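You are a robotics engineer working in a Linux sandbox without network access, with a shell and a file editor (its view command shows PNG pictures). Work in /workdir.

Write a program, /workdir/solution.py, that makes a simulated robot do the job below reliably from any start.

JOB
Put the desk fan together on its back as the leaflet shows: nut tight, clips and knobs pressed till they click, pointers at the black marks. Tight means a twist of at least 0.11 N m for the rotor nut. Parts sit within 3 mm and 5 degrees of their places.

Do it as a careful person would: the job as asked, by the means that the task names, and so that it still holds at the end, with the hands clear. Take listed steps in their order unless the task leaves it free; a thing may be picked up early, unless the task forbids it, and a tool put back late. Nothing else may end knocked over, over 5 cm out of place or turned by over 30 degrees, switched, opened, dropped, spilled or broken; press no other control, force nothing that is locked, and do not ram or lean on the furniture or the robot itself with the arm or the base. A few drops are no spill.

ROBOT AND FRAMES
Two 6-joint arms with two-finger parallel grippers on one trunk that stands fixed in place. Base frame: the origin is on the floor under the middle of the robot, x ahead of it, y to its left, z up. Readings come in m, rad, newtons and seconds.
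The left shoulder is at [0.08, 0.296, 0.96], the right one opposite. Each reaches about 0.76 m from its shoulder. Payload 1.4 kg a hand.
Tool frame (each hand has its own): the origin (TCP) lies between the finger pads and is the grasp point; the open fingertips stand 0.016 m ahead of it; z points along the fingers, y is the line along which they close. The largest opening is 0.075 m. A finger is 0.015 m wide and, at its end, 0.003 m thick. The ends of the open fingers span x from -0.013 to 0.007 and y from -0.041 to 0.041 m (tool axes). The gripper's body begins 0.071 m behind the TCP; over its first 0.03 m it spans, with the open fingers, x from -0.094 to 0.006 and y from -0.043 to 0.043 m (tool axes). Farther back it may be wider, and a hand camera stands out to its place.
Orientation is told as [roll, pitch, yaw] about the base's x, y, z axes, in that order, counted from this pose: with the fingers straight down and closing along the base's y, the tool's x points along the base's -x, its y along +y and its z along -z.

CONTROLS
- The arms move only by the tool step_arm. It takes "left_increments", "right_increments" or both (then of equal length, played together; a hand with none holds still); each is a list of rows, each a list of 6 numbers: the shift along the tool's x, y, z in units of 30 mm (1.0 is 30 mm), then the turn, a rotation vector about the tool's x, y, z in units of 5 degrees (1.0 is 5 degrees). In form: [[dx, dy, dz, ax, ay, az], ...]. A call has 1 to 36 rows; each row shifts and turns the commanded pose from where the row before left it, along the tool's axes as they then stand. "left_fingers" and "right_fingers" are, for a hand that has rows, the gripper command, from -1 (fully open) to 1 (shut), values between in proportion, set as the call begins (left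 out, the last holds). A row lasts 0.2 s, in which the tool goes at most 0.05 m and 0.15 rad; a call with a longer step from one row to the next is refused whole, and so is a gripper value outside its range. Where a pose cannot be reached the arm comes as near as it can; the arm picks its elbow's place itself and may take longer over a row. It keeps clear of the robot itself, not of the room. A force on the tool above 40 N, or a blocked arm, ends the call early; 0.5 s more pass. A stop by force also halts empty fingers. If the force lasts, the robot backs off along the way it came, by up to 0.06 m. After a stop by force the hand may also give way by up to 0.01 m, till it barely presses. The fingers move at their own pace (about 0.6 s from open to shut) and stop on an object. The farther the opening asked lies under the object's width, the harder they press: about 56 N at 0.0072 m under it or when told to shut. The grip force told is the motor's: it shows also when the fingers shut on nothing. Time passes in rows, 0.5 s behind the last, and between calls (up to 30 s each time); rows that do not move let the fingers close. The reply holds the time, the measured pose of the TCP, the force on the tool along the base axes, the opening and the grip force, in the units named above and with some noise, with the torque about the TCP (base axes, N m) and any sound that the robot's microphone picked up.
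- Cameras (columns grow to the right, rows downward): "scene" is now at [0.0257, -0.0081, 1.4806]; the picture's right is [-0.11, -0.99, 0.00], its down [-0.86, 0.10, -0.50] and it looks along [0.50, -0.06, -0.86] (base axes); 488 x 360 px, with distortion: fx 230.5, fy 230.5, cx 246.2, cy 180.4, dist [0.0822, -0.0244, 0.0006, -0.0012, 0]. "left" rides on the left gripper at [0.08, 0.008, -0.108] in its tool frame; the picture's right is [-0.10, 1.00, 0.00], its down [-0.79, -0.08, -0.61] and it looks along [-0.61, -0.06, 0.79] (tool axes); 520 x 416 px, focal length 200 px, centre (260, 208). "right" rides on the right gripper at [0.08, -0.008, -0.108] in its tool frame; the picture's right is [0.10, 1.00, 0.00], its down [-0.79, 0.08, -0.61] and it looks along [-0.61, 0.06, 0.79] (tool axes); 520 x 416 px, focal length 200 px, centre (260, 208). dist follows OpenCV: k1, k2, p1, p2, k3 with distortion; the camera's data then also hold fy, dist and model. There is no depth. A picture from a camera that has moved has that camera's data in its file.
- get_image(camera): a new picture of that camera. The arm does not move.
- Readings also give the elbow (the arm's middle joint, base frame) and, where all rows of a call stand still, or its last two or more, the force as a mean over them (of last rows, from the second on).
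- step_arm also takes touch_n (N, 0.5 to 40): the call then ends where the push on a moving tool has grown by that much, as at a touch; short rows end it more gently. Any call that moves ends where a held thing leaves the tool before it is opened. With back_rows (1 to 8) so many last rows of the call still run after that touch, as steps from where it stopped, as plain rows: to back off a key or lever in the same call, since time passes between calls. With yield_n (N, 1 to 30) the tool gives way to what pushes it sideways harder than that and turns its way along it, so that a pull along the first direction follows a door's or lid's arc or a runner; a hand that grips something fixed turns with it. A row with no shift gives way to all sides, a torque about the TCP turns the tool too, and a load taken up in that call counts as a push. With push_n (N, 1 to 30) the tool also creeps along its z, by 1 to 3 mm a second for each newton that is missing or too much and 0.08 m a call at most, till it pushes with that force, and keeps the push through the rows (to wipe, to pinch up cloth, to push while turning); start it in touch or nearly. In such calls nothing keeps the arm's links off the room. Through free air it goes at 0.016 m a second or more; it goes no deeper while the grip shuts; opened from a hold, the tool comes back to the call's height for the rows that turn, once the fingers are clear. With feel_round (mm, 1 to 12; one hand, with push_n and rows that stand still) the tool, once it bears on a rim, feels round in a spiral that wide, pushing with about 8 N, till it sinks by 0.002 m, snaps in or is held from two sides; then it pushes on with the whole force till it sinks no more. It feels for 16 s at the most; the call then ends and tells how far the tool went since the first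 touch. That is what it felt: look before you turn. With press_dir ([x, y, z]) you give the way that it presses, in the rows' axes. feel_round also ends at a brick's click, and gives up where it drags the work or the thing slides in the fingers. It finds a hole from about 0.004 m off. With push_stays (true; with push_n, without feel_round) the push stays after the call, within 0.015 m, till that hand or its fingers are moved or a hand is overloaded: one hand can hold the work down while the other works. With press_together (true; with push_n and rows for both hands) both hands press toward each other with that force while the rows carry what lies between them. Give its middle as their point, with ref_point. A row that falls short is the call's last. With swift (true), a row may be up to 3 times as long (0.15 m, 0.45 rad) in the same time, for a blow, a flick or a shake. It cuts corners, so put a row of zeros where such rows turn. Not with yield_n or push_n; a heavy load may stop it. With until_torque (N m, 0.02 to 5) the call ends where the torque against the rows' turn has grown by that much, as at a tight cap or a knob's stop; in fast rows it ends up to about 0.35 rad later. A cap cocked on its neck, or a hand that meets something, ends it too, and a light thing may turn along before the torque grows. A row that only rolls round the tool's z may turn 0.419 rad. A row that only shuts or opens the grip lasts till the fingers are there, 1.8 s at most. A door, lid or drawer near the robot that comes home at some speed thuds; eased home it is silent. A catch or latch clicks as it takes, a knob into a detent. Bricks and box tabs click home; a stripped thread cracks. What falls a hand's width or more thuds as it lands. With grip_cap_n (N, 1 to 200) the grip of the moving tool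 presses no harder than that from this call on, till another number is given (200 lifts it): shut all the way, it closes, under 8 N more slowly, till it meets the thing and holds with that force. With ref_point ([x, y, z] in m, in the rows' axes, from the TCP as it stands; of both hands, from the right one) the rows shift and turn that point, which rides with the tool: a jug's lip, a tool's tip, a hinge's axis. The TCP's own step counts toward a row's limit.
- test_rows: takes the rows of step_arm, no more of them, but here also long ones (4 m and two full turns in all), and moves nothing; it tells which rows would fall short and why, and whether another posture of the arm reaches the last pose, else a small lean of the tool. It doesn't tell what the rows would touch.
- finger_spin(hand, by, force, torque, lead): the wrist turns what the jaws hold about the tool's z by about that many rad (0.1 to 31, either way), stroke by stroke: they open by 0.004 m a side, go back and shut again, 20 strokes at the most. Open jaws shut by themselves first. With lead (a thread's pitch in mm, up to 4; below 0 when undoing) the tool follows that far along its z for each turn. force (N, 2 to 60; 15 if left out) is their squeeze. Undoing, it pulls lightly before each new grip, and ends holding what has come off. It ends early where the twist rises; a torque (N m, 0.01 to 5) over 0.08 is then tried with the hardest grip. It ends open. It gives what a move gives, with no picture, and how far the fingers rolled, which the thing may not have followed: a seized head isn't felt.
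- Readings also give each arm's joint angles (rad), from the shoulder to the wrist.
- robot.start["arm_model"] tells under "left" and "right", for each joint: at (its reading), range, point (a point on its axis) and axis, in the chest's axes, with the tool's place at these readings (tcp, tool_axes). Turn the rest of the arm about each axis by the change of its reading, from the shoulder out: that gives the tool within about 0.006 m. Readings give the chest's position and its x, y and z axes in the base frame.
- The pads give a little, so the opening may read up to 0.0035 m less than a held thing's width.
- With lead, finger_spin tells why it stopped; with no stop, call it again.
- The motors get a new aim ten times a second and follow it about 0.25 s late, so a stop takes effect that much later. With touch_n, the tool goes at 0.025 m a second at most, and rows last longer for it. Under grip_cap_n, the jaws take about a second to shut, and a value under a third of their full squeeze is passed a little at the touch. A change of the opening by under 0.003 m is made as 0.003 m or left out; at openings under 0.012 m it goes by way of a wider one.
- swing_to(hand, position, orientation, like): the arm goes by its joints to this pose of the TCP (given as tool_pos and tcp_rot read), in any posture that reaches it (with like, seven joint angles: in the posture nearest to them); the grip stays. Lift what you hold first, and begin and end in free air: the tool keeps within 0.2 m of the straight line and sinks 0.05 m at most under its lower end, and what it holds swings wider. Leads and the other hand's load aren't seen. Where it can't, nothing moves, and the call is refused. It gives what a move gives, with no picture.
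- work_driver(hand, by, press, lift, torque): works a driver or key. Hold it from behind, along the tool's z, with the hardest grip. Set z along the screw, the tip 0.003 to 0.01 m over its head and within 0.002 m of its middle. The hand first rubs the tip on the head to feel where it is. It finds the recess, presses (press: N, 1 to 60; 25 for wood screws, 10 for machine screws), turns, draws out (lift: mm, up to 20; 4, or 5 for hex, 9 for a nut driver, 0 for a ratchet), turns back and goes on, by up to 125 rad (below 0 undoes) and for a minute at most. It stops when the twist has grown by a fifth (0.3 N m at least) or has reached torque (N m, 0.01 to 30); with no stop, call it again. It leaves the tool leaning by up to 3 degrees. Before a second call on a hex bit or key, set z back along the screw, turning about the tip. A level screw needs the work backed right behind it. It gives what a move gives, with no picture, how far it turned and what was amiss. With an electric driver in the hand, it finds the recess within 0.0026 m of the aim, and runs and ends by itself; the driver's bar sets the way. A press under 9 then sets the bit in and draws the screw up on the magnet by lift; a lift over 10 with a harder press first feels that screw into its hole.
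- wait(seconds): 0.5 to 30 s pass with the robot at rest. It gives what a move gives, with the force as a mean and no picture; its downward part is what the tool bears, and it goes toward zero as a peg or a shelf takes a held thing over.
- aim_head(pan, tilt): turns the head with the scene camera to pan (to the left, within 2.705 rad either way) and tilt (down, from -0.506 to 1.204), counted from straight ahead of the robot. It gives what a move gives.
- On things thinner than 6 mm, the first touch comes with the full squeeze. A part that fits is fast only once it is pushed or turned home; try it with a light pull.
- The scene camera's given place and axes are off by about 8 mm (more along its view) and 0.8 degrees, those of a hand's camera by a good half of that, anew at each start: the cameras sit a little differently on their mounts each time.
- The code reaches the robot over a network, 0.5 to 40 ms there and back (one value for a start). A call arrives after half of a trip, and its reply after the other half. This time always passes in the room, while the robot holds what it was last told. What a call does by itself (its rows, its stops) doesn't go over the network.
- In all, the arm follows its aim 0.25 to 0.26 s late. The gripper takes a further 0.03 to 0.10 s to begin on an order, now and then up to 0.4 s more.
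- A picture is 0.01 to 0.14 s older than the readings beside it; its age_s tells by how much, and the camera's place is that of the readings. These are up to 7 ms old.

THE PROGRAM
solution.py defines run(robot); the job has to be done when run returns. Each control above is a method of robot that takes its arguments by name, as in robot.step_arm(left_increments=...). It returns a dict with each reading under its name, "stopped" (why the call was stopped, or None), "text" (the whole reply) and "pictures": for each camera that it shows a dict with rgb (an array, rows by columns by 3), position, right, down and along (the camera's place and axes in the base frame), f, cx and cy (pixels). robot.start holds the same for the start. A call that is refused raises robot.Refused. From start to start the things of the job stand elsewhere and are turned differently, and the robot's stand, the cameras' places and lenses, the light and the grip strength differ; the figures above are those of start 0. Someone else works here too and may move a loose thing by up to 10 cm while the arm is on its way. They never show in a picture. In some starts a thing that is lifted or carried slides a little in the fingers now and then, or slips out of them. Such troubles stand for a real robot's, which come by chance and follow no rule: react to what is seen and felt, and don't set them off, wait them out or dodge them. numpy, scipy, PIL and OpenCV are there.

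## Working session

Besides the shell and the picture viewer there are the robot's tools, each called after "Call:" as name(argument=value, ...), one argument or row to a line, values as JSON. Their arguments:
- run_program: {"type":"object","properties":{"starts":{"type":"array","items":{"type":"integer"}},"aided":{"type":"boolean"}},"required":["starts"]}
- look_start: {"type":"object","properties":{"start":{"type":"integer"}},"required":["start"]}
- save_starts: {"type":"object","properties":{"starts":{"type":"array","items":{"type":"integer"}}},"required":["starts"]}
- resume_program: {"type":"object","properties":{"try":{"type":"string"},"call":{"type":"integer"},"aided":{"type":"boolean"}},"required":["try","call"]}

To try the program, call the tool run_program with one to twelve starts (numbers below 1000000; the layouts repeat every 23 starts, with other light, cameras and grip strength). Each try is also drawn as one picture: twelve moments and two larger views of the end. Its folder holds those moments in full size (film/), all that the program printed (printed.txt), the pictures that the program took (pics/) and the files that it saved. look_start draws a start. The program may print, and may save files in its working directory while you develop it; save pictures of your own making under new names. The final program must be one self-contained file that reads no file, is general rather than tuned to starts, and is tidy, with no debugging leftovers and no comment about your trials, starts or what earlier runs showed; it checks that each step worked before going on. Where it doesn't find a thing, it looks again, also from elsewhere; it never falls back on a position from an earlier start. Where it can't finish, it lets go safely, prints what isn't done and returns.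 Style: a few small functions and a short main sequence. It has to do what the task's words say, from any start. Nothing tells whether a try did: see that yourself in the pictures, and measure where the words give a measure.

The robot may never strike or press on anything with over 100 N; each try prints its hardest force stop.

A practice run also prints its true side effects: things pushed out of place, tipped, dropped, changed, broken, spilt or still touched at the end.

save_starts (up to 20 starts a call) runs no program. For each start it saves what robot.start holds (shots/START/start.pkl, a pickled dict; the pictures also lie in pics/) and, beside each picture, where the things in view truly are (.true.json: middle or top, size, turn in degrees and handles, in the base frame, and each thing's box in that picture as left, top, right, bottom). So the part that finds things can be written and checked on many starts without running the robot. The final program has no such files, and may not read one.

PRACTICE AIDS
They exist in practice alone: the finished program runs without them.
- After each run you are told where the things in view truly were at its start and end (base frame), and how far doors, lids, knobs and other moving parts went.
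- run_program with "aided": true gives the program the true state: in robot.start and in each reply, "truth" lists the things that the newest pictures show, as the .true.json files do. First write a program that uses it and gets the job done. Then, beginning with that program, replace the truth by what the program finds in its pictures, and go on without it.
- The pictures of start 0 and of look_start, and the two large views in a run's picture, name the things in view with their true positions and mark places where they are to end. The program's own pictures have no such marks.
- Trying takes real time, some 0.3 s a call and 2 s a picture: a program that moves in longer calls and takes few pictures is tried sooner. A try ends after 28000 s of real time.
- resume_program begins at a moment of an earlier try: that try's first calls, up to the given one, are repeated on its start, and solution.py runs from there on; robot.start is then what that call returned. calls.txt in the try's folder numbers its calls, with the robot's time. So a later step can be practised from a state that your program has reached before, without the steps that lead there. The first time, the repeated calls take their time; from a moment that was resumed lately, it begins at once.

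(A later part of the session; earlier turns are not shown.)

```bash
cd /workdir && cat src/c_models.py src/d_arm.py
```

```text
# Each hand camera's nominal pose in its tool frame.
MOUNTS = {"left": pose(turn([-0.4966, -0.5478, 1.6014]), (0.08, 0.008, -0.108)),
          "right": pose(turn([-0.5337, -0.4842, 1.4154]), (0.08, -0.008, -0.108))}

# A finger's outline as its camera sees it (tool axes, y from the pad), each from the tip on.
FINGER_BACK = np.array([[6.2, 1.9, 15], [6.2, 2.9, 11.6], [6.3, 3.9, 5.4], [6.4, 5, -1.4], [6.5, 6.4, -9.4], [6.6, 8.9, -17.4],
                        [6.7, 12, -24.4], [6.8, 15.2, -32.4], [6.9, 20.4, -45.4], [7.1, 24.7, -56.4]]) / 1000
FINGER_FRONT = np.array([[3.2, 0.2, 15], [-1.8, 0.1, 14.6], [-6.8, 0, 11], [-12.7, 0, 3.4], [-22, 0, -6.7], [-30.4, 0.8, -15.3],
                         [-40.3, 1.5, -27.5]]) / 1000
TIP = 0.016

# The case's frame lies on the fan's axis at the height of its back, with x toward the knobs.
CASE_TOP = 0.068
WELL = 0.083
CASE_BOX = np.array([[0.15, 0.1], [-0.1, 0.1], [-0.1, -0.1], [0.15, -0.1]])
PINS = [(0.07, 0.07), (-0.07, 0.07), (-0.07, -0.07), (0.07, -0.07)]
SHAFTS = [(0.1225, 0.045), (0.1225, -0.045)]


def finger_edges(gap):
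    found = []
    for side in (1, -1):
        for curve, out in ((FINGER_BACK, side), (FINGER_FRONT, -side)):
            curve = (curve + [0, gap / 2, 0]) * [1, side, 1]
            along = np.diff(curve, axis=0)
            for t in (1 / 6, 1 / 2, 5 / 6):
                found.append(edges(curve[:-1] + t * along, [0, out, 0], -LIGHT, along / norm(along, axis=1, keepdims=True)))
        found.append(edges([[0.0052, side * (gap / 2 + 0.001), TIP]] * 6, UP, -LIGHT, [0, 1, 0]))
    return np.vstack(found)


def hide_gripper(view, mount, gap):
    finger = np.vstack([[-0.05, 0.002, -0.04], FINGER_FRONT[::-1], [0.0052, 0.001, TIP], FINGER_BACK, [0.007, 0.031, -0.066]])
    for side in (1, -1):
        view.hide(apply(inv(mount), (finger + [0, gap / 2, 0]) * [1, side, 1]))
    view.hide(apply(inv(mount), [[0.006, 0.07, -0.059], [0.006, -0.07, -0.059], [0.05, -0.07, -0.105], [0.05, 0.07, -0.105]]))
    view.free = cv2.erode(view.free, np.ones((3, 3)))


def case_rim(count=24, corner=0.017):
    centres = CASE_BOX - corner * np.sign(CASE_BOX)
    points, angles = [], []
    for i in range(4):
        for t in (np.arange(4) + 0.5) / 4:
            points.append(centres[i])
            angles.append(i + t)
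        for t in (np.arange(count) + 0.5) / count:
            points.append(centres[i] * (1 - t) + centres[(i + 1) % 4] * t)
            angles.append(i + 1)
    angles = np.array(angles) * np.pi / 2
    outward = np.c_[np.cos(angles), np.sin(angles), 0 * angles]
    return np.c_[points, 0 * angles] + corner * outward, outward


CASE_RIM = case_rim()
CASE_HULL = np.vstack([CASE_RIM[0], CASE_RIM[0] + CASE_TOP * UP])


def case_edges(eye, pegs=PINS + SHAFTS):
    """The case's outline, its dark seat, the rings round the knobs and the pegs that are still bare."""
    top = CASE_TOP
    found = [silhouette(*CASE_RIM, [(0, 0.0017), (0, top - 0.0013), (0.0004, top - 0.0004), (0.0013, top)], eye, MINT),
             edges(*circle((0, 0, top), 0.0876, 120), -0.7 * MINT - 0.3 * LIGHT),
             edges(*circle((*SHAFTS[0], top), 0.01775, 28), [-0.3, -0.4, 0.3], line=True),
             edges(*circle((*SHAFTS[1], top), 0.01775, 28), -0.7 * MINT, line=True)]
    return np.vstack(found + [cylinder(peg, 0.0027, top, top + 0.0074, eye, -MINT, 8, 2) for peg in pegs])


def mintness(view):
    u, v, y = chroma(view.image)
    return ((np.minimum(-u, -v) - 0.02) / 0.07).clip(0, 1) * (y > np.log(35))


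def seek_case(view, guess, spread):
    """A rough pose of the case in the camera's frame: the sampled pose whose outline best frames the mint colour."""
    mint = (2 * mintness(view) - 1) * view.free
    E = case_edges(inv(guess)[:3, 3])[:232:2]
    n = normals(view, apply(guess, E[:, :3]), E[:, 3:6] @ guess[:3, :3].T, E[:, 6:9] @ guess[:3, :3].T)[2] * np.sign(E[:, 10:11])
    chance = np.random.default_rng(0)
    mean, scatter = np.zeros(6), spread
    for blur in (5, 5, 4, 4, 3, 3, 2, 2, 1.5, 1.5):
        soft = cv2.GaussianBlur(mint, (0, 0), blur)
        x = chance.multivariate_normal(mean, scatter, 400)
        X = apply(guess, E[:, :3] @ Rotation.from_rotvec(-x[:, 3:]).as_matrix() + x[:, None, :3])
        pixel = view.project(X)
        score = (lookup(soft, pixel - n * blur) - lookup(soft, pixel + n * blur)).clip(0).sum(1)
        best = x[np.argsort(0.5 * (x @ inv(spread) * x).sum(1) - score)[:25]]
        scatter = 0.7 * (best - mean).T @ (best - mean) / 25 + 0.15 * scatter
        mean = best.mean(0)
    return guess @ nudge(mean)


# A part's frame lies on its axis at its underside. The fingers take it by a round body of that radius and
# height, with their tips at grip. It fits alike after a turn by period (0: after any).
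Kind = namedtuple("Kind", "name radius height grip extent period")
Part = namedtuple("Part", "kind pose")
ROTOR = Kind("rotor", 0.0176, 0.023, 0.0125, 0.076, 2 * np.pi / 5)
NUT = Kind("nut", 0.0144, 0.0122, 0.0035, 0.0145, 0)
GRILLE = Kind("grille", 0.02, 0.0175, 0.007, 0.087, 2 * np.pi / 24)
CLIP = Kind("clip", 0.0154, 0.0103, 0.0038, 0.0155, 0)
BLUE_KNOB = Kind("blue knob", 0.0139, 0.0146, 0.006, 0.014, 0)
ORANGE_KNOB = Kind("orange knob", 0.0139, 0.0146, 0.006, 0.014, 0)
KNOBS = (BLUE_KNOB, ORANGE_KNOB)
KINDS = (ROTOR, GRILLE, NUT, CLIP) + KNOBS
ROTOR_SEAT = upright(0.022 * UP, -np.pi / 2)
NUT_SEAT = shift(0.046 * UP)
GRILLE_SEAT = shift(0.062 * UP)
THREAD_TOP = 0.055
PEG_TOP = 0.0755
BLADE = np.array([[21.7, -8.7, 7.1], [41.3, -15.6, 5.3], [60.3, -22.4, 4], [70.1, -18.5, 4.7], [74.3, -7.3, 7.4],
                  [74.4, 4.3, 9.9], [67.9, 11.3, 11.5], [60.3, 13.3, 11.8], [42.3, 11, 11.1], [21.9, 8.6, 10.5]]) / 1000


def part_edges(kind, eye, lit=True):
    """A part's outline. The near rim of its top shows only where it is lit from above, not in the hand's shade."""
    top = (0, 0, kind.height)
    rim, outward = circle(top, kind.radius, 40)
    near = outward[:, :2] @ eye[:2] > kind.radius
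    bevel = 0.002 if kind.extent < 0.02 else 0.001
    found = [silhouette(rim[~near], outward[~near], [(0, 0), (bevel, bevel)], eye, ANY)]
    if lit:
        found.append(edges(rim[near], outward[near], LIGHT))
    if kind is ROTOR:
        found.append(edges(*circle(top, 0.0036, 12), -LIGHT))
        for k in range(5):
            blade = BLADE @ turn(UP * k * kind.period).T
            along = np.diff(blade, axis=0)
            tangent = along / norm(along, axis=1, keepdims=True)
            found += [edges(blade[:-1] + t * along, np.cross(tangent, UP), BLUE, tangent) for t in (0.25, 0.75)]
    elif kind is GRILLE:
        found.append(edges(*circle((0, 0, 0.0043), 0.0864, 60), LIGHT))
        found.append(edges(*circle((0, 0, 0.0048), 0.0787, 48), -LIGHT))
        points, outward = (a @ turn(UP * kind.period / 2) for a in circle((0, 0, 0.0043), 0.066, 24))
        found.append(edges(points, np.cross(UP, outward), LIGHT, outward, line=True))
    else:
        found.append(edges(rim[near] - top, outward[near], ANY))
        found.append(cylinder((0, 0), kind.radius, 0.002, kind.height - 0.002, eye, ANY, 1, 3)[1:])
    return np.vstack(found)


def hull(kind):
    if kind.extent < 0.02:
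        return np.vstack([circle((0, 0, z), kind.extent + 0.001, 12)[0] for z in (0, kind.height)])
    return np.vstack([circle((0, 0, 0.004), kind.extent + 0.002, 24)[0], circle((0, 0, kind.height), kind.radius, 12)[0]])


def top_colours(view, kind, T, share=0.7, n=90):
    """Colours round a ring on the part's top, and where they are in view."""
    pixel = view.project(apply(T, circle((0, 0, kind.height), share * kind.radius, n)[0]))
    return lookup(view.image, pixel), lookup(view.free, pixel) > 0.99


def has_colour(kind, colour):
    """Whether colours (logarithms of red, green and blue) suit the kind."""
    red, green, blue = np.moveaxis(colour, -1, 0)
    if kind in (ROTOR, BLUE_KNOB):
        return blue - red > 0.4
    if kind is ORANGE_KNOB:
        return red - green > 0.35
    return (np.abs(red - green) < 0.13) & (np.abs(blue - green + 0.03) < 0.16)


def looks_like(view, kind, T):
    colours, seen = top_colours(view, kind, T)
    return seen.mean() > 0.4 and has_colour(kind, np.log(np.median(colours[seen], axis=0).clip(1)))


def stands_out(view, kind, T):
    """Whether the part's top is plain and, if grey or white, darker or lighter than what it lies on."""
    top, seen = top_colours(view, kind, T)
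    around, free = top_colours(view, kind, T, 1.6)
    ratio = np.median(top[seen, 2]) / np.median(around[free, 2]) if free.any() else 1.0
    plain = np.divide(*np.percentile(top[seen, 1], [75, 25])) < 1.2
    return plain and (ratio < 0.97 if kind is CLIP else ratio > 1.03 if kind in (NUT, GRILLE) else True)


def pointer_turn(view, kind, T):
    """How far a knob's white pointer is turned from the x axis of its frame T, or None if it can't be seen."""
    rings = [top_colours(view, kind, T @ shift(0.0014 * UP), share) for share in (0.5, 0.6, 0.7, 0.8)]
    white = sum(colours.min(1) * seen for colours, seen in rings)
    white = (white - np.median(white)).clip(0)
    if white.max() < 80:
        return None
    peak = white.argmax() + np.arange(-7, 8)
    weight = (white[peak % 90] - 0.3 * white.max()).clip(0)
    return (peak + 0.5) @ weight / weight.sum() * 2 * np.pi / 90


def pointer_line(view, kind, T):
    """The direction of the pointer's own middle line, which lies near the x axis of T."""
    along, across = np.mgrid[0.002:0.0106:0.0005, -0.004:0.0041:0.0002]
    white = lookup(view.image, view.project(apply(T, np.dstack([along, across, 0 * along + kind.height + 0.0014])))).min(2)
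    weight = (white - np.percentile(white, [30, 90]) @ [0.65, 0.35]).clip(1e-6)
    return np.polyfit(along[:, 0], (weight * across).sum(1) / weight.sum(1), 1, w=weight.sum(1))[0]


def rim_score(image, free, radius):
    """How much of a circle of that radius (in cells) shows round each cell."""
    dx, dy = np.gradient(image, axis=(0, 1))
    xx, xy, yy = (dx * dx).sum(2), (dx * dy).sum(2), (dy * dy).sum(2)
    score = np.zeros(free.shape)
    for c, s, _ in circle(0, 1, 24)[1]:
        across = np.sqrt((c * c * xx + 2 * c * s * xy + s * s * yy).clip(0))
        rim = (across - np.sqrt((xx + yy - across ** 2).clip(0))).clip(0, 0.06) * free / (24 * 0.06)
        score += np.roll(rim, (-round(c * radius), -round(s * radius)), (0, 1))
    rough = cv2.medianBlur((np.sqrt(xx + yy) * 500).clip(0, 255).astype(np.uint8), 11) / 500
    return cv2.GaussianBlur(score - 3 * rough, (0, 0), 0.7)


def spots(view, kind, level):
    """Places where the view shows the kind's colour and shape, the clearest first."""
    step, height, y = 0.002, 0.007 if kind is ROTOR else kind.height, view.pose[1, 3]
    places = np.dstack(np.broadcast_arrays(*np.ogrid[0.3:0.8:step, y - 0.35:y + 0.35:step], level + height))
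    pixel = view.pixels(places)
    image = cv2.GaussianBlur(np.log(lookup(view.image, pixel).clip(15)), (0, 0), 0.7)
    free = cv2.erode(lookup(view.free, pixel), np.ones((3, 3))) > 0.99
    if kind is ROTOR:
        score = cv2.GaussianBlur(1.0 * free * has_colour(kind, image), (0, 0), 0.035 / step)
    else:
        score = rim_score(image, free, kind.radius / step) * free * has_colour(kind, cv2.blur(image, (9, 9)))
    peaks = (score > 0.22) & (norm(places - view.pose[:3, 3], axis=2) < 0.47) & (score == cv2.dilate(score, np.ones((11, 11))))
    return places[peaks][np.argsort(-score[peaks])] - UP * height


def fit_part(view, kind, guess, spread, reaches=(4, 3, 2, 2), starts=(np.eye(4),), lit=True):
    """Fit a part near a guess (camera's frame), from each of the starts."""
    fits = [Fit(view, guess @ upright((0, 0, 0), yaw_of(start)), lambda eye: part_edges(kind, eye, lit), spread, reaches, guess @ start)
            for start in starts]
    fit = max(fits, key=lambda fit: fit.count)
    fit.good = fit.share > (0.4 if kind is ROTOR else 0.5) and fit.count > (16 if lit else 10)
    if kind in KNOBS and fit.good and lit:
        yaw = pointer_turn(view, kind, fit.pose)
        fit.good = yaw is not None
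        fit.pose = fit.pose @ upright((0, 0, 0), yaw or 0.0)
    return fit


def fit_lying(view, kind, place, reaches=(4, 3, 2, 2)):
    """Fit a part that lies about there, turned any way, and perhaps tilted on an edge."""
    guess = inv(view.pose) @ shift(place)
    if kind.period:
        starts = [upright((0, 0, 0), yaw) for yaw in np.arange(0, kind.period, 0.13)]
        return fit_part(view, kind, guess, [0.006, 0.006, 0.004, 0.05, 0.05, 0.1], (8, 6, 4, 3, 2), starts)
    level = fit_part(view, kind, guess, [0.006, 0.006, 0.004, 0.01, 0.01, 0.001], reaches)
    if level.good and level.share > 0.8:
        return level
    top = shift(kind.height * UP)
    starts = [inv(guess) @ level.pose @ upright((0, 0, 0), -yaw_of(inv(guess) @ level.pose)) @ top @ pose(turn(0.38 * axis)) @ inv(top) for axis in circle(0, 1, 8)[1]]
    tilted = fit_part(view, kind, guess, [0.008, 0.008, 0.004, 0.4, 0.4, 0.001], (4, 3, 2, 2), starts)
    leans = (view.pose @ tilted.pose)[2, 2] < np.cos(0.2)
    return tilted if tilted.good and leans and tilted.share > level.share * level.good + 0.08 else level


def find_parts(view, kind, places, expected=False):
    """The parts of a kind that lie at these places, the surest first."""
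    fits = [fit_lying(view, kind, place) for place in places[:6]]
    return [Part(kind, view.pose @ fit.pose) for fit in sorted(fits, key=lambda fit: -fit.share)
            if fit.good and fit.share > 0.62 and looks_like(view, kind, fit.pose) and (expected or stands_out(view, kind, fit.pose))]


JOINTS = [0, 1, 3, 4, 5, 6]
FRICTION = np.array([0.0025, 0.012, 0.008, 0.008, 0.005, 0.005])
STIFFNESS = np.array([80.0, 80.0, 80.0, 10.0, 10.0, 10.0])
# Elbow angles. Toward the stretched arm the hand strays from its readings, the more so the faster the elbow moves.
STRETCHED, BENT = 0.3, 0.8


class Trouble(Exception):
    """The job can't go on."""


class Mishap(Trouble):
    """A step went wrong and may be tried again."""


class Arm:
    def __init__(self, robot, side):
        model = robot.start["arm_model"][side]
        self.robot, self.side = robot, side
        self.at = np.array(model["at"])[JOINTS]
        self.points = np.array(model["point"])[JOINTS] + robot.start["chest position"]
        self.axes = np.array(model["axis"])[JOINTS]
        self.axes /= norm(self.axes, axis=1, keepdims=True)
        self.tool = pose(turn(angle(np.array(model["tool_axes"]).T)), np.add(model["tcp"], robot.start["chest position"]))
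        self.low, self.high = (np.array(model["range"])[JOINTS] + [0.05, -0.05]).T
        self.low[2] = STRETCHED + 0.15
        self.offset = np.array([0.0, 0.012, -0.015, 0.015, 0.0, 0.0])
        self.play, self.bend = np.zeros((2, 6))
        self.kind, self.held, self.heard = None, None, ""
        self.mount, self.gains = MOUNTS[side], None
        self.read(robot.start)
        self.command = self.q.copy()

    def fk(self, q, jacobian=False):
        T, axes, points = np.eye(4), [], []
        for axis, point, a in zip(self.axes, self.points, q - self.at):
            axes.append(T[:3, :3] @ axis)
            points.append(apply(T, point))
            R = turn(axis * a)
            T = T @ pose(R, point - R @ point)
        T = T @ self.tool
        if jacobian:
            return T, np.c_[np.cross(axes, T[:3, 3] - np.array(points)), axes].T
        return T

    def ik(self, T, q):
        """Joint angles of the tool pose T near q, or None."""
        for _ in range(14):
            now, J = self.fk(q, True)
            error = gap_to(now, T)
            if norm(error) < 1e-5:
                return q
            step = np.linalg.solve(J.T @ J + 1e-5 * np.eye(6), J.T @ error)
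            q = q + step / max(1, np.abs(step).max() / 0.4)
            q[2] = max(q[2], STRETCHED)
        return None

    def solve(self, T, margin=0.0):
        """Joint readings at which the tool truly has pose T, or None if out of range."""
        bearing = self.bearing(T[:3, 3])
        spin = wrap(np.arctan2(-T[0, 1], T[1, 1]) - bearing)
        q = self.ik(T, np.array([bearing * self.axes[0, 2], 0.8, 0, 1.1, 1.57, spin * self.axes[5, 2].round()]) + [0, 0, 1, 0, 0, 0])
        if q is None:
            return None
        q = q - self.offset - self.play
        return q if np.all(q > self.low + margin) and np.all(q < self.high - margin) else None

    def bearing(self, p):
        return np.arctan2(p[1] - self.points[0, 1], p[0] - self.points[0, 0])

    def may_reach(self, p):
        return norm(p[:2] - self.points[0, :2]) < 0.7

    def read(self, reply):
        side = self.side
        told = pose(Rotation.from_euler("xyz", reply[side + "_tcp_rot"]).as_matrix() @ DOWN, reply[side + "_tool_pos"])
        self.locate(told, np.array(reply[side + "_joint angles"])[JOINTS])
        self.gap = reply[side + "_finger_gap"]
        self.heard += reply.get("heard") or ""
        self.force = np.array(reply[side + "_force"])  #dev
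        self.moment = np.array(reply[side + "_moment"])  #dev

    def locate(self, told, q):
        """Refine rounded joint readings by the tool's told pose."""
        now, J = self.fk(q, True)
        weight = np.repeat([1e4, 2e3], 3)
        self.q = q + np.linalg.lstsq(np.vstack([J * weight[:, None], 200 * np.eye(6)]), np.r_[gap_to(now, told) * weight, np.zeros(6)], rcond=None)[0]

    @property
    def pose(self):
        return self.fk(self.q + self.offset + self.play)

    @property
    def holds(self):
        return self.kind is not None and -0.0045 < self.gap - 2 * self.kind.radius < 0.003

    def swing(self, q):
        """Command joint angles outright. This also makes the command known again after a call of either arm has ended early."""
        T = self.fk(q)
        orientation = Rotation.from_matrix(T[:3, :3] @ DOWN).as_euler("xyz")
        self.read(self.robot.swing_to(hand=self.side, position=T[:3, 3].tolist(), orientation=orientation.tolist(), like=np.insert(q, 2, 0).tolist()))
        self.command, self.bend = q, np.zeros(6)

    def follow(self, path, opening=None, **options):
        """Command a list of joint angles, a row each. Returns why the robot stopped early, if it did."""
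        steps = [self.command]
        for q in path:
            span = gap_to(self.fk(steps[-1]), self.fk(q))
            elbow = abs(q[2] - steps[-1][2]) / max(min(q[2], steps[-1][2]) - STRETCHED, 0.1)
            steps += list(np.linspace(steps[-1], q, int(max(norm(span[:3]) / 0.045, norm(span[3:]) / 0.14, elbow / 0.08)) + 2)[1:])
        poses = [self.fk(q) for q in steps]
        rows = [(twist(inv(a) @ b) / np.repeat([0.03, np.radians(5)], 3)).tolist() for a, b in zip(poses, poses[1:])]
        if opening is not None:
            options[self.side + "_fingers"] = float(np.clip(1 - opening / 0.0375, -1, 1))
        for i in range(0, len(rows), 36):
            reply = self.robot.step_arm(**{self.side + "_increments": rows[i:i + 36]}, **options)
            self.command = steps[min(i + 36, len(rows))]
            self.read(reply)
            if reply["stopped"]:
                self.swing(self.q)
                break
        if self.kind and not self.holds:
            name, self.kind = self.kind.name, None
            raise Mishap(f"the {name} isn't in the fingers")
        return reply["stopped"]

    def grip(self, opening, **options):
        return self.follow([self.command], opening, **options)

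    def line(self, goal, pace):
        """Joint readings along a straight line to the goal's, or by the joints where that leaves the range."""
        start = self.fk(self.q)
        span = gap_to(start, self.fk(goal))
        count = int(max(norm(span[:3]), np.abs(goal - self.q).max() / 3.2, norm(span[3:]) / 3.2) / pace) + 1
        path = [self.q]
        for t in np.arange(1, count + 1) / count:
            q = self.ik(moved(start, span * t), path[-1])
            if q is None or np.any(q < self.low - 0.04) or np.any(q > self.high + 0.04):
                break
            path.append(q)
        return path[1:] if np.abs(path[-1] - goal).max() < 0.01 and len(path) > 1 else np.linspace(self.q, goal, 2 * count + 1)[1:]

    def lead(self, path, push=0.0, **options):
        """Follow a path of readings with each joint's command ahead by its friction, pushing down with that force."""
        ahead, commands = np.clip(self.command - self.q - self.bend, -1.3 * FRICTION, 1.3 * FRICTION), []
        least, most = np.minimum(ahead, -FRICTION), np.maximum(ahead, FRICTION)
        for before, q in zip([self.q] + list(path), path):
            ahead = np.clip(ahead + 6 * (q - before), least, most)
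            self.bend = -push * self.fk(q, True)[1][2] / STIFFNESS
            commands.append(q + ahead + self.bend)
        return self.follow(commands, **options)

    def press(self, force, rows=3):
        """Push straight down with that force. The soft joints are commanded to where they then give way to."""
        self.bend = -force * self.fk(self.q, True)[1][2] / STIFFNESS
        return self.follow(np.linspace(self.command, self.q + self.bend, rows + 1)[1:])

    def aim(self, T):
        q = self.solve(T)
        if q is None:
            raise Mishap(f"the {self.side} hand can't reach {T[:3, 3].round(3)}")
        return q

    def move(self, T, pace=0.025, **options):
        if self.lead(self.line(self.aim(T), pace), **options):
            raise Mishap(f"the {self.side} hand met something on its way")

    def drawn_back(self, T, elbow=BENT):
        """The pose T, drawn back toward the shoulder till it is in reach with the elbow bent that much."""
        back = -turn(self.bearing(T[:3, 3]) * UP)[:, 0]
        for distance in np.arange(0, 0.08, 0.005):
            q = self.solve(shift(back * distance) @ T)
            if q is not None and q[2] > elbow:
                return shift(back * distance) @ T
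        return T

    def rise(self, height, pace=0.025):
        """Go up to that height, as straight as the reach allows."""
        if self.pose[2, 3] < height - 0.01:
            elbow = min(BENT, self.q[2] - 0.15)
            self.move(self.drawn_back(shift((height - self.pose[2, 3]) * UP) @ self.pose, elbow), pace)

    def strain(self, T):
        """How near the pose brings the joints to their limits."""
        q = self.solve(T, 0.03)
        if q is None:
            return np.inf
        return np.exp(-np.minimum(q - self.low, self.high - q) / 0.12).sum() + 0.25 * np.exp((BENT - q[2]) / 0.12)
```

```bash
cd /workdir && cat src/e_bench.py src/f_plan.py
```

```text
OFFSET_SPREAD = np.array([0.02, 0.03, 0.03, 0.035, 0.035, 0.05])
PLAY = np.array([0.003, 0.002, 0.002, 0.003, 0.003, 0.003])


def lever(frame, point):
    """Maps a shift and turn about the point (base axes) to a twist of the frame in its own axes."""
    R = frame[:3, :3].T
    return np.block([[R, R @ np.cross(frame[:3, 3] - point, np.eye(3))], [0 * R, R]])


class Bench:
    """Both arms and what is known of the work. One Kalman filter holds the joints' offsets and the case's pose."""

    def __init__(self, robot):
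        self.robot = robot
        self.arms = self.left, self.right = Arm(robot, "left"), Arm(robot, "right")
        self.case = self.home = None
        self.spread = np.diag(np.r_[OFFSET_SPREAD, OFFSET_SPREAD, 0.02, 0.02, 0.015, 0.05] ** 2)
        self.pegs = PINS + SHAFTS
        self.loose, self.fitted = [], []

    def loosen(self, distance, yaw):
        """Allow for the case having slid."""
        self.spread[12:, 12:] += np.diag([distance, distance, 0, yaw]) ** 2

    def look(self, arm):
        """A view from the hand's camera, placed by the case where that shows in it."""
        reply = self.robot.get_image(camera=arm.side)
        picture = reply["pictures"][arm.side]
        arm.heard += reply.get("heard") or ""
        if arm.gains is None:
            arm.gains = white_balance(picture["rgb"].astype(np.float32))
        view = View(picture, arm.gains)
        arm.locate(view.pose @ inv(MOUNTS[arm.side]), arm.q)
        arm.play = np.zeros(6)
        view.pose = arm.pose @ arm.mount
        hide_gripper(view, arm.mount, arm.gap)
        clear = view
        for kind, T in self.fitted:
            clear = clear.without(apply(self.case @ T, hull(kind))) if kind.extent < 0.02 and T[2, 3] > 0.06 else clear
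        if arm.kind:
            clear = clear.without(apply(arm.pose @ arm.held, hull(arm.kind)))
        view.sighted = self.sight(arm, clear)
        view.pose = arm.pose @ arm.mount
        keep(self, arm, view)  #dev
        return view

    def watch(self, arm):
        """A view in which the case has to show."""
        for _ in range(2):
            view = self.look(arm)
            if view.sighted:
                return view
            self.loosen(0.01, 0.1)
        raise Mishap("the case isn't where it was")

    def calibrate(self, arm):
        """Find the camera's true place on the hand from the outline of the fingers."""
        view = View(self.robot.get_image(camera=arm.side)["pictures"][arm.side])
        view.image = np.minimum(view.image, 0.55 * np.percentile(view.image[100:250], 75))
        E = finger_edges(arm.gap)
        fit = Fit(view, inv(MOUNTS[arm.side]), lambda eye: E, [0.005] * 3 + [0.007] * 3, (20, 14, 8, 4, 2))
        if fit.share > 0.65:
            arm.mount = inv(fit.pose)
        return fit.share > 0.65

    def case_model(self, eye):
        return case_edges(eye, self.pegs)

    def sight(self, arm, view):
        """Fit the case in the view and update the filter. The arm's pose then holds relative to the case."""
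        tool, J = arm.fk(arm.q + arm.offset, True)
        by_joints = -lever(self.case, tool[:3, 3]) @ J
        first = 6 * self.arms.index(arm)
        H = np.zeros((6, 16))
        H[:, first:first + 6] = by_joints
        H[[0, 1, 2, 5], [12, 13, 14, 15]] = 1
        S = H @ self.spread @ H.T + by_joints * PLAY ** 2 @ by_joints.T + np.diag([0.0007] * 3 + [0.001] * 3) ** 2
        guess = inv(view.pose) @ self.case
        fit = Fit(view, guess, self.case_model, S, (8, 5, 3, 2))
        if fit.share < 0.75:
            other = Fit(view, guess, self.case_model, S, (8, 5, 3, 2), seek_case(view, guess, S))
            fit = other if other.count > fit.count else fit
        self.last = fit  #dev
        if fit.share < 0.55 or fit.count < 40:
            return False
        gain = self.spread @ H.T @ inv(S)
        change = gain @ twist(inv(guess) @ fit.pose)
        self.spread = self.spread - gain @ (S - inv(inv(S) + fit.information)) @ gain.T
        self.left.offset = self.left.offset + change[:6]
        self.right.offset = self.right.offset + change[6:12]
        self.case = self.case @ upright(change[12:15], change[15])
        arm.play = np.linalg.lstsq(J, gap_to(arm.pose, self.case @ inv(arm.mount @ fit.pose)), rcond=None)[0]
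        return True

    def find_case(self):
        """Find the case with the head's camera, as a mint patch with the right outline."""
        picture = self.robot.get_image(camera="scene")["pictures"]["scene"]
        view = View(picture, white_balance(picture["rgb"].astype(np.float32)))
        patches = cv2.findContours((mintness(view) > 0.5).astype(np.uint8), cv2.RETR_EXTERNAL, cv2.CHAIN_APPROX_NONE)[0]
        fits = []
        for patch in sorted(patches, key=cv2.contourArea)[-2:]:
            m = cv2.moments(cv2.convexHull(patch))
            ray = np.r_[(np.array([m["m10"], m["m01"]]) / (m["m00"] + 1e-6) - view.centre) / view.focal, 1]
            middle = apply(view.pose, ray * view.focal[0] * np.sqrt(0.047 / (m["m00"] + 1)))
            for yaw in np.arange(12) * np.pi / 6:
                guess = inv(view.pose) @ upright(middle, yaw) @ shift([-0.025, 0, -0.04])
                depth = np.r_[guess[:3, :3].T @ ray * 0.04, 0, 0, 0]
                S = np.diag([0.01, 0.01, 0.01, 0.015, 0.015, 0.15]) ** 2 + np.outer(depth, depth)
                fits.append(Fit(view, guess, self.case_model, S * 4, (5, 3, 2, 2), seek_case(view, guess, S)))
        fit = max(fits, key=lambda fit: fit.count)
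        self.last = fit  #dev
        if fit.share < 0.5:
            return False
        found = view.pose @ fit.pose
        self.case = upright(np.r_[found[:2, 3], (found if self.case is None else self.case)[2, 3]], yaw_of(found))
        self.loosen(0.01, 0.03)
        return True


GRIP_POINT = np.array([0.0, 0.0, 0.009])


def grip_pose(kind, heading, tilt):
    """The tool's pose when it holds a part that stands at the origin."""
    R = attitude(heading, tilt)
    return pose(R, np.r_[-(R @ GRIP_POINT)[:2], kind.grip - (R @ [0.006, 0, TIP])[2]])


def opening_for(kind):
    return 2 * kind.radius + 0.014


def hand_points(gap):
    """Points that outline the fingers, the gripper's body and its camera, in the tool's frame."""
    front = np.interp(-FINGER_BACK[:, 2], [*-FINGER_FRONT[:, 2], 0.071], [*FINGER_FRONT[:, 0], -0.094])
    finger = np.vstack([np.c_[FINGER_BACK[:, 0] * (1 - t) + front * t, FINGER_BACK[:, 1:]] for t in (0, 0.5, 1)]) + [0, gap / 2, 0]
    body = [[x, 0.043, -0.071] for x in (-0.094, -0.044, 0.006)]
    camera = [[0.08 + x, 0.03, -0.108 + z] for x in (-0.02, 0.02) for z in (-0.02, 0.02)]
    half = np.vstack([finger, body, camera])
    return np.vstack([half, half * [1, -1, 1]])


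def clearance(bench, points, ignore=None):
    """How far each point is from the case and the loose parts."""
    local = apply(inv(bench.case), points)
    side = norm((np.abs(local[:, :2] - [0.025, 0]) - [0.108, 0.083]).clip(0), axis=1) - 0.017
    distance = np.maximum(np.maximum(side, WELL - norm(local[:, :2], axis=1)), local[:, 2] - CASE_TOP)
    for part in bench.loose:
        if part is not ignore:
            offset = points - part.pose[:3, 3]
            distance = np.minimum(distance, np.maximum(norm(offset[:, :2], axis=1) - part.kind.extent, offset[:, 2] - part.kind.height))
    return distance


def cheapest(options):
    return min(options, key=lambda option: option[0], default=(np.inf, None))


def swerve_of(arm, T):
    """How far the tool's heading is from the line along which the arm reaches out."""
    return wrap(np.arctan2(-T[0, 1], T[1, 1]) - arm.bearing(T[:3, 3]))


def awkwardness(bench, arm, T, gap, ignore=None):
    """A cost of working at the tool pose T: tight room, joints near their limits, and a turned wrist."""
    room = clearance(bench, apply(T, hand_points(gap)), ignore)
    strain = arm.strain(shift(0.03 * UP) @ T) if room.min() > -0.002 and arm.solve(T, 0.03) is not None else np.inf
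    return strain + 0.3 * swerve_of(arm, T) ** 2 + 3 * (1 - min(room.min() / 0.008, 1)) ** 2


def plan_place(bench, arm, kind, held, seat):
    """The cost and the pose of the best way to bring a held part to its seat."""
    options = []
    for yaw in np.arange(0, 6.28, kind.period or np.pi / 12):
        T = seat @ upright((0, 0, 0), yaw)
        if abs(swerve_of(arm, T @ inv(held))) < 1.5:
            options.append((awkwardness(bench, arm, T @ inv(held), opening_for(kind)) + 0.4 * abs(wrap(yaw)) * (kind in KNOBS), T))
    return cheapest(options)


def plan_pick(bench, arm, part, seat=None):
    """The cost and the best tool pose for taking a part so that it can go on to its seat."""
    kind, options = part.kind, []
    lean = norm(part.pose[:2, 2])
    base = part.pose @ upright(0.006 * lean * UP, -yaw_of(part.pose))
    for tilt in np.radians(np.arange(0, 42, 4)):
        tools = [base @ grip_pose(kind, arm.bearing(base[:3, 3]) + swerve, tilt) for swerve in np.radians(np.arange(-48, 49, 12))]
        costs = [awkwardness(bench, arm, T, opening_for(kind), part) + 4 * tilt ** 2 for T in tools]
        for i in np.argsort(costs)[:7 if kind is ROTOR or kind in KNOBS else 1]:
            if costs[i] < cheapest(options)[0]:
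                onward = 0 if seat is None else plan_place(bench, arm, kind, inv(tools[i]) @ part.pose, seat)[0]
                options.append((costs[i] + onward, tools[i]))
    return cheapest(options)


def plan_put_aside(bench, arm):
    """A free and flat place on the board for the held part."""
    kind, options = arm.kind, []
    for x, y in product(np.arange(-0.11 + kind.extent, 0.08, 0.03), np.arange(-0.3 + kind.extent, 0.3 - kind.extent, 0.03)):
        place = shift([x, y, 0] + np.r_[bench.home[:2, 3], bench.case[2, 3]])
        if norm((place - bench.case)[:2, 3]) > 0.12 and clearance(bench, apply(place, hull(kind) * [1, 1, 0])).min() > 0.015:
            T = place @ upright((0, 0, 0), arm.bearing(place[:3, 3]) - arm.bearing(arm.pose[:3, 3]) - swerve_of(arm, arm.pose) + yaw_of(arm.pose @ arm.held))
            options.append((awkwardness(bench, arm, T @ inv(arm.held), opening_for(kind)) + 3 * x, T))
    return cheapest(options)


def plan_drag(bench, path):
    """The arm and the grip on the case's wall that carry it farthest along a path of poses, and how many steps that is."""
    options = []
    for arm in bench.arms:
        for side, across, tilt in product((1, 2, 3), (1, -1), (0.1, 0.25, 0.4, 0.52)):
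            grip = upright((0, 0, 0), side * np.pi / 2) @ pose(attitude(across * np.pi / 2, tilt), (0.0915, 0, CASE_TOP - 0.006))
            strains = list(takewhile(np.isfinite, (arm.strain(T @ grip) for T in path)))
            if strains and arm.strain(shift(0.04 * UP) @ path[0] @ grip) < np.inf:
                options.append((max(strains) + tilt - len(strains), arm, grip, len(strains)))
    if not options:
        raise Trouble("the case is out of reach")
    return cheapest(options)[1:]


def easy(arm, T):
    """Whether the arm can work at the tool pose T and back off from it."""
    return max(arm.strain(T), arm.strain(shift(0.03 * UP) @ T)) < 0.8


def plan_turning(bench, kind, place, enough):
    """The arm, its tilt and the headings (clockwise) through which it can best turn a part that sits at the place."""
    options = []
    for arm, tilt in product(bench.arms, np.radians([3, 10, 17, 24, 31, 38])):
        sides = [arm.bearing(place) + way * np.arange(0.06, enough / 2, 0.12) for way in (1, -1)]
        before, after = (list(takewhile(lambda heading: easy(arm, shift(place) @ grip_pose(kind, heading, tilt)), side)) for side in sides)
        if before and after:
            options.append((8 * tilt - len(before + after), arm, tilt, before[::-1] + after))
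    if not options:
        raise Trouble(f"the {kind.name} is out of reach")
    return cheapest(options)[1:]
```

```bash
cd /workdir && cat src/g_hands.py
```

```text
TRAVEL = 0.135
# Tool poses for the left arm, mirrored for the right: x, y, height above the board, heading and tilt in degrees.
PARKED = (0.33, 0.36, 0.25, 0, 10)
LOOKOUTS = [(0.44, 0.28, 0.24, 0, 15), (0.48, 0.12, 0.23, -35, 15), (0.52, 0.27, 0.16, 0, 20), (0.5, 0.4, 0.17, 10, 15),
            (0.58, 0.2, 0.16, -10, 28), (0.42, 0.3, 0.15, 0, 3), (0.42, 0.15, 0.15, -25, 3)]


def over(bench, arm, x, y, z, heading, tilt):
    side = 1 if arm is bench.left else -1
    level = 0.75 if bench.case is None else bench.case[2, 3]
    return pose(attitude(side * np.radians(heading), np.radians(tilt)), (x, side * y, level + z))


def lift(bench, arm):
    arm.rise(bench.case[2, 3] + TRAVEL)


def is_parked(bench, arm):
    return norm(gap_to(arm.pose, over(bench, arm, *PARKED))[:3]) < 0.04


def park(bench, arm):
    if not is_parked(bench, arm):
        lift(bench, arm)
        arm.move(over(bench, arm, *PARKED), 0.035)


def go_above(bench, arm, T, **options):
    """Travel to above the tool pose T, with the other arm out of the way."""
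    park(bench, bench.right if arm is bench.left else bench.left)
    if is_parked(bench, arm):
        arm.swing(arm.command)
    lift(bench, arm)
    arm.move(arm.drawn_back(shift(max(bench.case[2, 3] + TRAVEL - T[2, 3], 0) * UP) @ T), 0.03, **options)


def distance(a, b):
    return norm((a.pose - b.pose)[:2, 3])


def note(bench, part):
    bench.loose = [other for other in bench.loose if distance(other, part) > part.kind.extent + 0.005] + [part]


def note_parts(bench, view, kinds):
    """Add what the view shows of these kinds to the loose parts."""
    view = view.without(apply(bench.case, CASE_HULL))
    for kind in kinds:
        clear = view
        for other in bench.loose:
            if other.kind.period and other.kind is not kind:
                clear = clear.without(apply(other.pose, hull(other.kind)))
        places = [place for place in spots(clear, kind, bench.case[2, 3]) if any(arm.may_reach(place) for arm in bench.arms)]
        for part in find_parts(clear, kind, places)[::-1]:
            note(bench, part)


def lying(bench, kind):
    return [part for part in bench.loose if part.kind is kind]


def search(bench, kind):
    """Look from one place after another till a part of that kind shows."""
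    arms = sorted(bench.arms, key=lambda arm: -arm.pose[0, 3])
    for arm in arms:
        for lookout in [None] + LOOKOUTS:
            if lookout:
                go_above(bench, arm, over(bench, arm, *lookout))
            note_parts(bench, bench.look(arm), [other for other in (ROTOR, GRILLE) if other is not kind and lying(bench, other)] + [kind])
            say("  search", arm.side, lookout, len(lying(bench, kind)))  #dev
            if lying(bench, kind):
                return
    raise Trouble(f"no {kind.name} is to be seen")


def drag_case(bench, goal):
    """Slide the case over the board by its wall."""
    for attempt in range(5):
        span = gap_to(bench.case, goal) * [1, 1, 0, 0, 0, 1]
        if norm(span[:2]) < (0.008 if attempt else 0.015) and abs(span[5]) < (0.1 if attempt else 0.25):
            return
        count = int(max(norm(span[:2]) / 0.015, abs(span[5]) / 0.09)) + 1
        path = [moved(bench.case, span * t / count) for t in range(count + 1)]
        arm, grip, count = plan_drag(bench, path)
        say("drag", arm.side, count, len(path), mm(twist(grip)))  #dev
        go_above(bench, arm, bench.case @ grip, opening=0.044)
        bench.watch(arm)
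        arm.move(shift(0.04 * UP) @ bench.case @ grip)
        bench.watch(arm)
        arm.move(bench.case @ grip, 0.012)
        arm.grip(0)
        if 0.012 < arm.gap < 0.024:
            goals = [arm.aim(T @ grip) for T in path[1:count]]
            arm.lead(np.vstack([np.linspace(a, b, 3)[1:] for a, b in zip([arm.q] + goals, goals)]))
            for _ in range(2):
                arm.follow([arm.command + np.clip(goals[-1] - arm.q, -0.04, 0.04)])
            arm.press(0)
            found = arm.pose @ inv(grip)
            bench.case = upright(np.r_[found[:2, 3], bench.case[2, 3]], yaw_of(found))
        bench.loosen(0.006, 0.06)
        arm.grip(0.044)
        lift(bench, arm)
        bench.watch(arm)
        say(" case", mm(gap_to(goal, bench.case)))  #dev


def look_round(bench, arm, kind):
    """Look from above for a part that isn't where it was."""
    lift(bench, arm)
    note_parts(bench, bench.look(arm), [kind])
    return Mishap(f"the {kind.name} isn't where it was")


def pick(bench, arm, part, tool, seat):
    """Take a loose part, looking at it from above and again from close by."""
    kind = part.kind
    go_above(bench, arm, tool, opening=opening_for(kind))
    view = bench.look(arm)
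    bench.loose = [other for other in bench.loose if other is not part]
    near = find_parts(view, kind, [place for place in spots(view, kind, part.pose[2, 3]) if norm(place - part.pose[:3, 3]) < 0.03], True)
    if not near:
        show(view)  #dev
        raise look_round(bench, arm, kind)
    part = near[0]
    for _ in range(3):
        cost, tool = plan_pick(bench, arm, part, seat)
        say("pick", kind.name, arm.side, round(cost, 2), mm(twist(part.pose)), np.degrees([swerve_of(arm, tool), np.arccos(-tool[2, 2])]).round())  #dev
        if cost == np.inf:
            note(bench, part)
            raise Mishap(f"the {kind.name} has to be taken another way")
        arm.move(shift(0.03 * UP) @ tool, 0.02)
        view = bench.look(arm)
        fit = fit_lying(view, kind, part.pose[:3, 3], (10, 6, 3, 2, 2))
        show(view, fit)  #dev
        say("  refit", fit.good, fit.count, round(fit.share, 2), mm(gap_to(part.pose, view.pose @ fit.pose)))  #dev
        if not (fit.good and looks_like(view, kind, fit.pose)):
            raise look_round(bench, arm, kind)
        before, part = part, Part(kind, view.pose @ fit.pose)
        if distance(before, part) < 0.008 and norm((before.pose - part.pose)[:2, 2]) < 0.1:
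            break
    arm.move(shift((part.pose - before.pose)[:3, 3]) @ tool, 0.008)
    arm.grip(0)
    arm.kind, arm.held, arm.heard = kind, inv(arm.pose) @ part.pose, ""
    say("  gap", arm.gap, arm.force, mm(gap_to(inv(tool) @ before.pose, arm.held))[:3])  #dev
    arm.held[1, 3] = 0
    lift(bench, arm)


def take(bench, kind, seat):
    """Pick up the part of that kind that is best placed to go to the seat. Returns the arm that holds it."""
    if not lying(bench, kind):
        search(bench, kind)
    pairs = [(arm, part) for arm in bench.arms for part in lying(bench, kind) if arm.may_reach(part.pose[:3, 3])]
    for onward in (bench.case @ seat, None):
        cost, tool, arm, part = min(((*plan_pick(bench, *pair, onward), *pair) for pair in pairs), key=lambda plan: plan[0], default=[np.inf] * 4)
        if cost < np.inf:
            pick(bench, arm, part, tool, onward)
            return arm
    bench.loose = [part for part in bench.loose if part.kind is not kind]
    raise Mishap(f"the {kind.name} is out of reach")


def release(arm):
    """Let go without dragging on the part, and back off to where the camera sees it well."""
    kind, arm.kind = arm.kind, None
    arm.press(0)
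    arm.grip(opening_for(kind))
    arm.rise(arm.pose[2, 3] + 0.03, 0.012)


def check_hold(arm, view):
    """Measure how the part lies in the fingers. It may have slid or turned between the pads."""
    pads = lever(arm.held, GRIP_POINT)
    spreads = np.array([[1, 0.3, 1, 5, 10, 5], [4, 0.3, 4, 5, 100, 10]]) / 1000
    near, far = (fit_part(view, arm.kind, inv(arm.mount) @ arm.held, pads * spread ** 2 @ pads.T, reaches, lit=False)
                 for spread, reaches in zip(spreads, [(4, 3, 2, 2), (14, 8, 4, 3, 2)]))
    fit = far if far.count > 1.25 * near.count + 2 else near
    show(view, fit)  #dev
    say("  hold", fit is far, fit.good, near.count, far.count, round(fit.share, 2), mm(gap_to(arm.held, arm.mount @ fit.pose)))  #dev
    if fit.good:
        arm.held = arm.mount @ fit.pose


def carry(bench, arm, T, pace=0.012):
    """Move the held part to the pose T in the case's frame."""
    arm.move(bench.case @ T @ inv(arm.held), pace)


def off(bench, arm, T):
    """How far the held part is from the pose T in the case's frame."""
    return gap_to(T, inv(bench.case) @ arm.pose @ arm.held)[:3]


def hover(bench, arm, T):
    """Hold the part just above the pose T. The joints have play, so it may take several moves."""
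    for _ in range(3):
        carry(bench, arm, shift(0.012 * UP) @ T)
        bench.watch(arm)
        say("  hover", mm(off(bench, arm, T)))  #dev
        if norm(off(bench, arm, T)[:2]) < 0.001:
            return


def touch(bench, arm, T):
    """Set the held part down on the pose T with a light push, and look."""
    carry(bench, arm, shift(-0.003 * UP) @ T, 0.004)
    arm.press(6)
    return bench.watch(arm)


def gauge(bench, arm, rest):
    """Stand the held part on the peg beside its hole. At that known height the camera tells just how it lies in the hand."""
    sideways = (rest @ inv(arm.held))[:3, 1]
    beside = shift(0.007 * sideways) @ rest
    hover(bench, arm, beside)
    view = touch(bench, arm, beside)
    miss = off(bench, arm, beside)
    eye, part = inv(bench.case) @ view.pose, inv(bench.case) @ arm.pose @ arm.held
    ray = part[:3, 3] - eye[:3, 3]
    guess = shift(-ray * miss[2] / ray[2]) @ part
    fit = fit_part(view, arm.kind, inv(eye) @ guess, [0.002, 0.002, 0.00005, 0.005, 0.005, 0.001], lit=False)
    show(view, fit, bench.last)  #dev
    say("  gauge", fit.good, fit.count, round(fit.share, 2), mm(miss), mm(gap_to(part, eye @ fit.pose))[:3], rel(arm.kind, rest))  #dev
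    if fit.good and fit.share > 0.65 and abs(miss[2]) < 0.005 and abs(miss @ sideways) < 0.003:
        arm.held = arm.mount @ fit.pose
    arm.rise(arm.pose[2, 3] + 0.012, 0.012)


def engage(bench, arm, seat, entry, sink):
    """Bring the held part down over its seat till it has sunk in below the height of the entry. Returns the seat as it is turned."""
    cost, T = plan_place(bench, arm, arm.kind, arm.held, bench.case @ seat)
    if cost == np.inf:
        raise Mishap(f"the {arm.kind.name} has to be taken another way")
    seat = inv(bench.case) @ T
    rest = shift((entry - seat[2, 3]) * UP) @ seat
    go_above(bench, arm, T @ inv(arm.held))
    check_hold(arm, bench.watch(arm))
    lead = np.zeros(3)
    for attempt in range(9):
        if attempt % 3 == 0:
            carry(bench, arm, shift(0.025 * UP) @ rest, 0.02)
            check_hold(arm, bench.watch(arm))
            if arm.kind is NUT or (attempt and not arm.kind.period):
                gauge(bench, arm, rest)
        aim = shift(lead + circle(0, 0.0012, 3)[0][attempt % 3] * (attempt > 3)) @ rest
        hover(bench, arm, aim)
        touch(bench, arm, aim)
        miss = off(bench, arm, rest)
        lead[:2] -= 0.5 * (off(bench, arm, aim) + lead)[:2]
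        say("  peck", attempt, mm(miss), arm.force, rel(arm.kind, rest))  #dev
        if miss[2] > -sink and norm(miss[:2]) < 0.003:
            arm.press(13)
            bench.watch(arm)
            say("  firm", attempt, mm(off(bench, arm, rest)), arm.force, rel(arm.kind, rest))  #dev
        if off(bench, arm, rest)[2] < -sink or "snap" in arm.heard:
            return seat
        arm.rise(arm.pose[2, 3] + 0.012, 0.012)
    raise Mishap(f"the {arm.kind.name} doesn't go on")


def examine(bench, arm, kind, seat):
    """How a part that should be on its seat lies, in the case's frame; None if it isn't there."""
    view = bench.watch(arm)
    sideways = 0.003 if kind.period else 0.0004
    fit = fit_part(view, kind, inv(view.pose) @ bench.case @ seat, [sideways, sideways, 0.004, 10 * sideways, 10 * sideways, 0.1], (8, 5, 3, 2, 2))
    found = inv(bench.case) @ view.pose @ fit.pose
    show(view, fit, bench.last)  #dev
    say("  examine", fit.good, fit.count, round(fit.share, 2), mm(gap_to(seat, found)), rel(kind, seat))  #dev
    if fit.good and kind in KNOBS:
        return found @ upright((0, 0, 0), pointer_line(view, kind, fit.pose))
    return found if fit.good else None


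def stroke(arm, kind, tools, push, **options):
    """Come down on a mounted part, turn it along the tool poses while pushing on it, and let go. Returns whether it met a stop."""
    arm.move(tools[0], 0.006)
    arm.grip(0)
    arm.kind = kind
    arm.press(push)
    stopped = arm.lead([arm.aim(T) for T in tools[1:]], push, **options)
    release(arm)
    return bool(stopped)


def put_aside(bench, arm):
    """Stand the held part on the board."""
    lift(bench, arm)
    cost, T = plan_put_aside(bench, arm)
    if cost == np.inf:
        raise Trouble(f"there is no place for the {arm.kind.name}")
    go_above(bench, arm, T @ inv(arm.held))
    check_hold(arm, bench.look(arm))
    arm.move(shift(0.015 * UP) @ T @ inv(arm.held), 0.02)
    arm.move(shift(-0.003 * UP) @ T @ inv(arm.held), 0.004)
    arm.press(6)
    note(bench, Part(arm.kind, T))
    release(arm)
```

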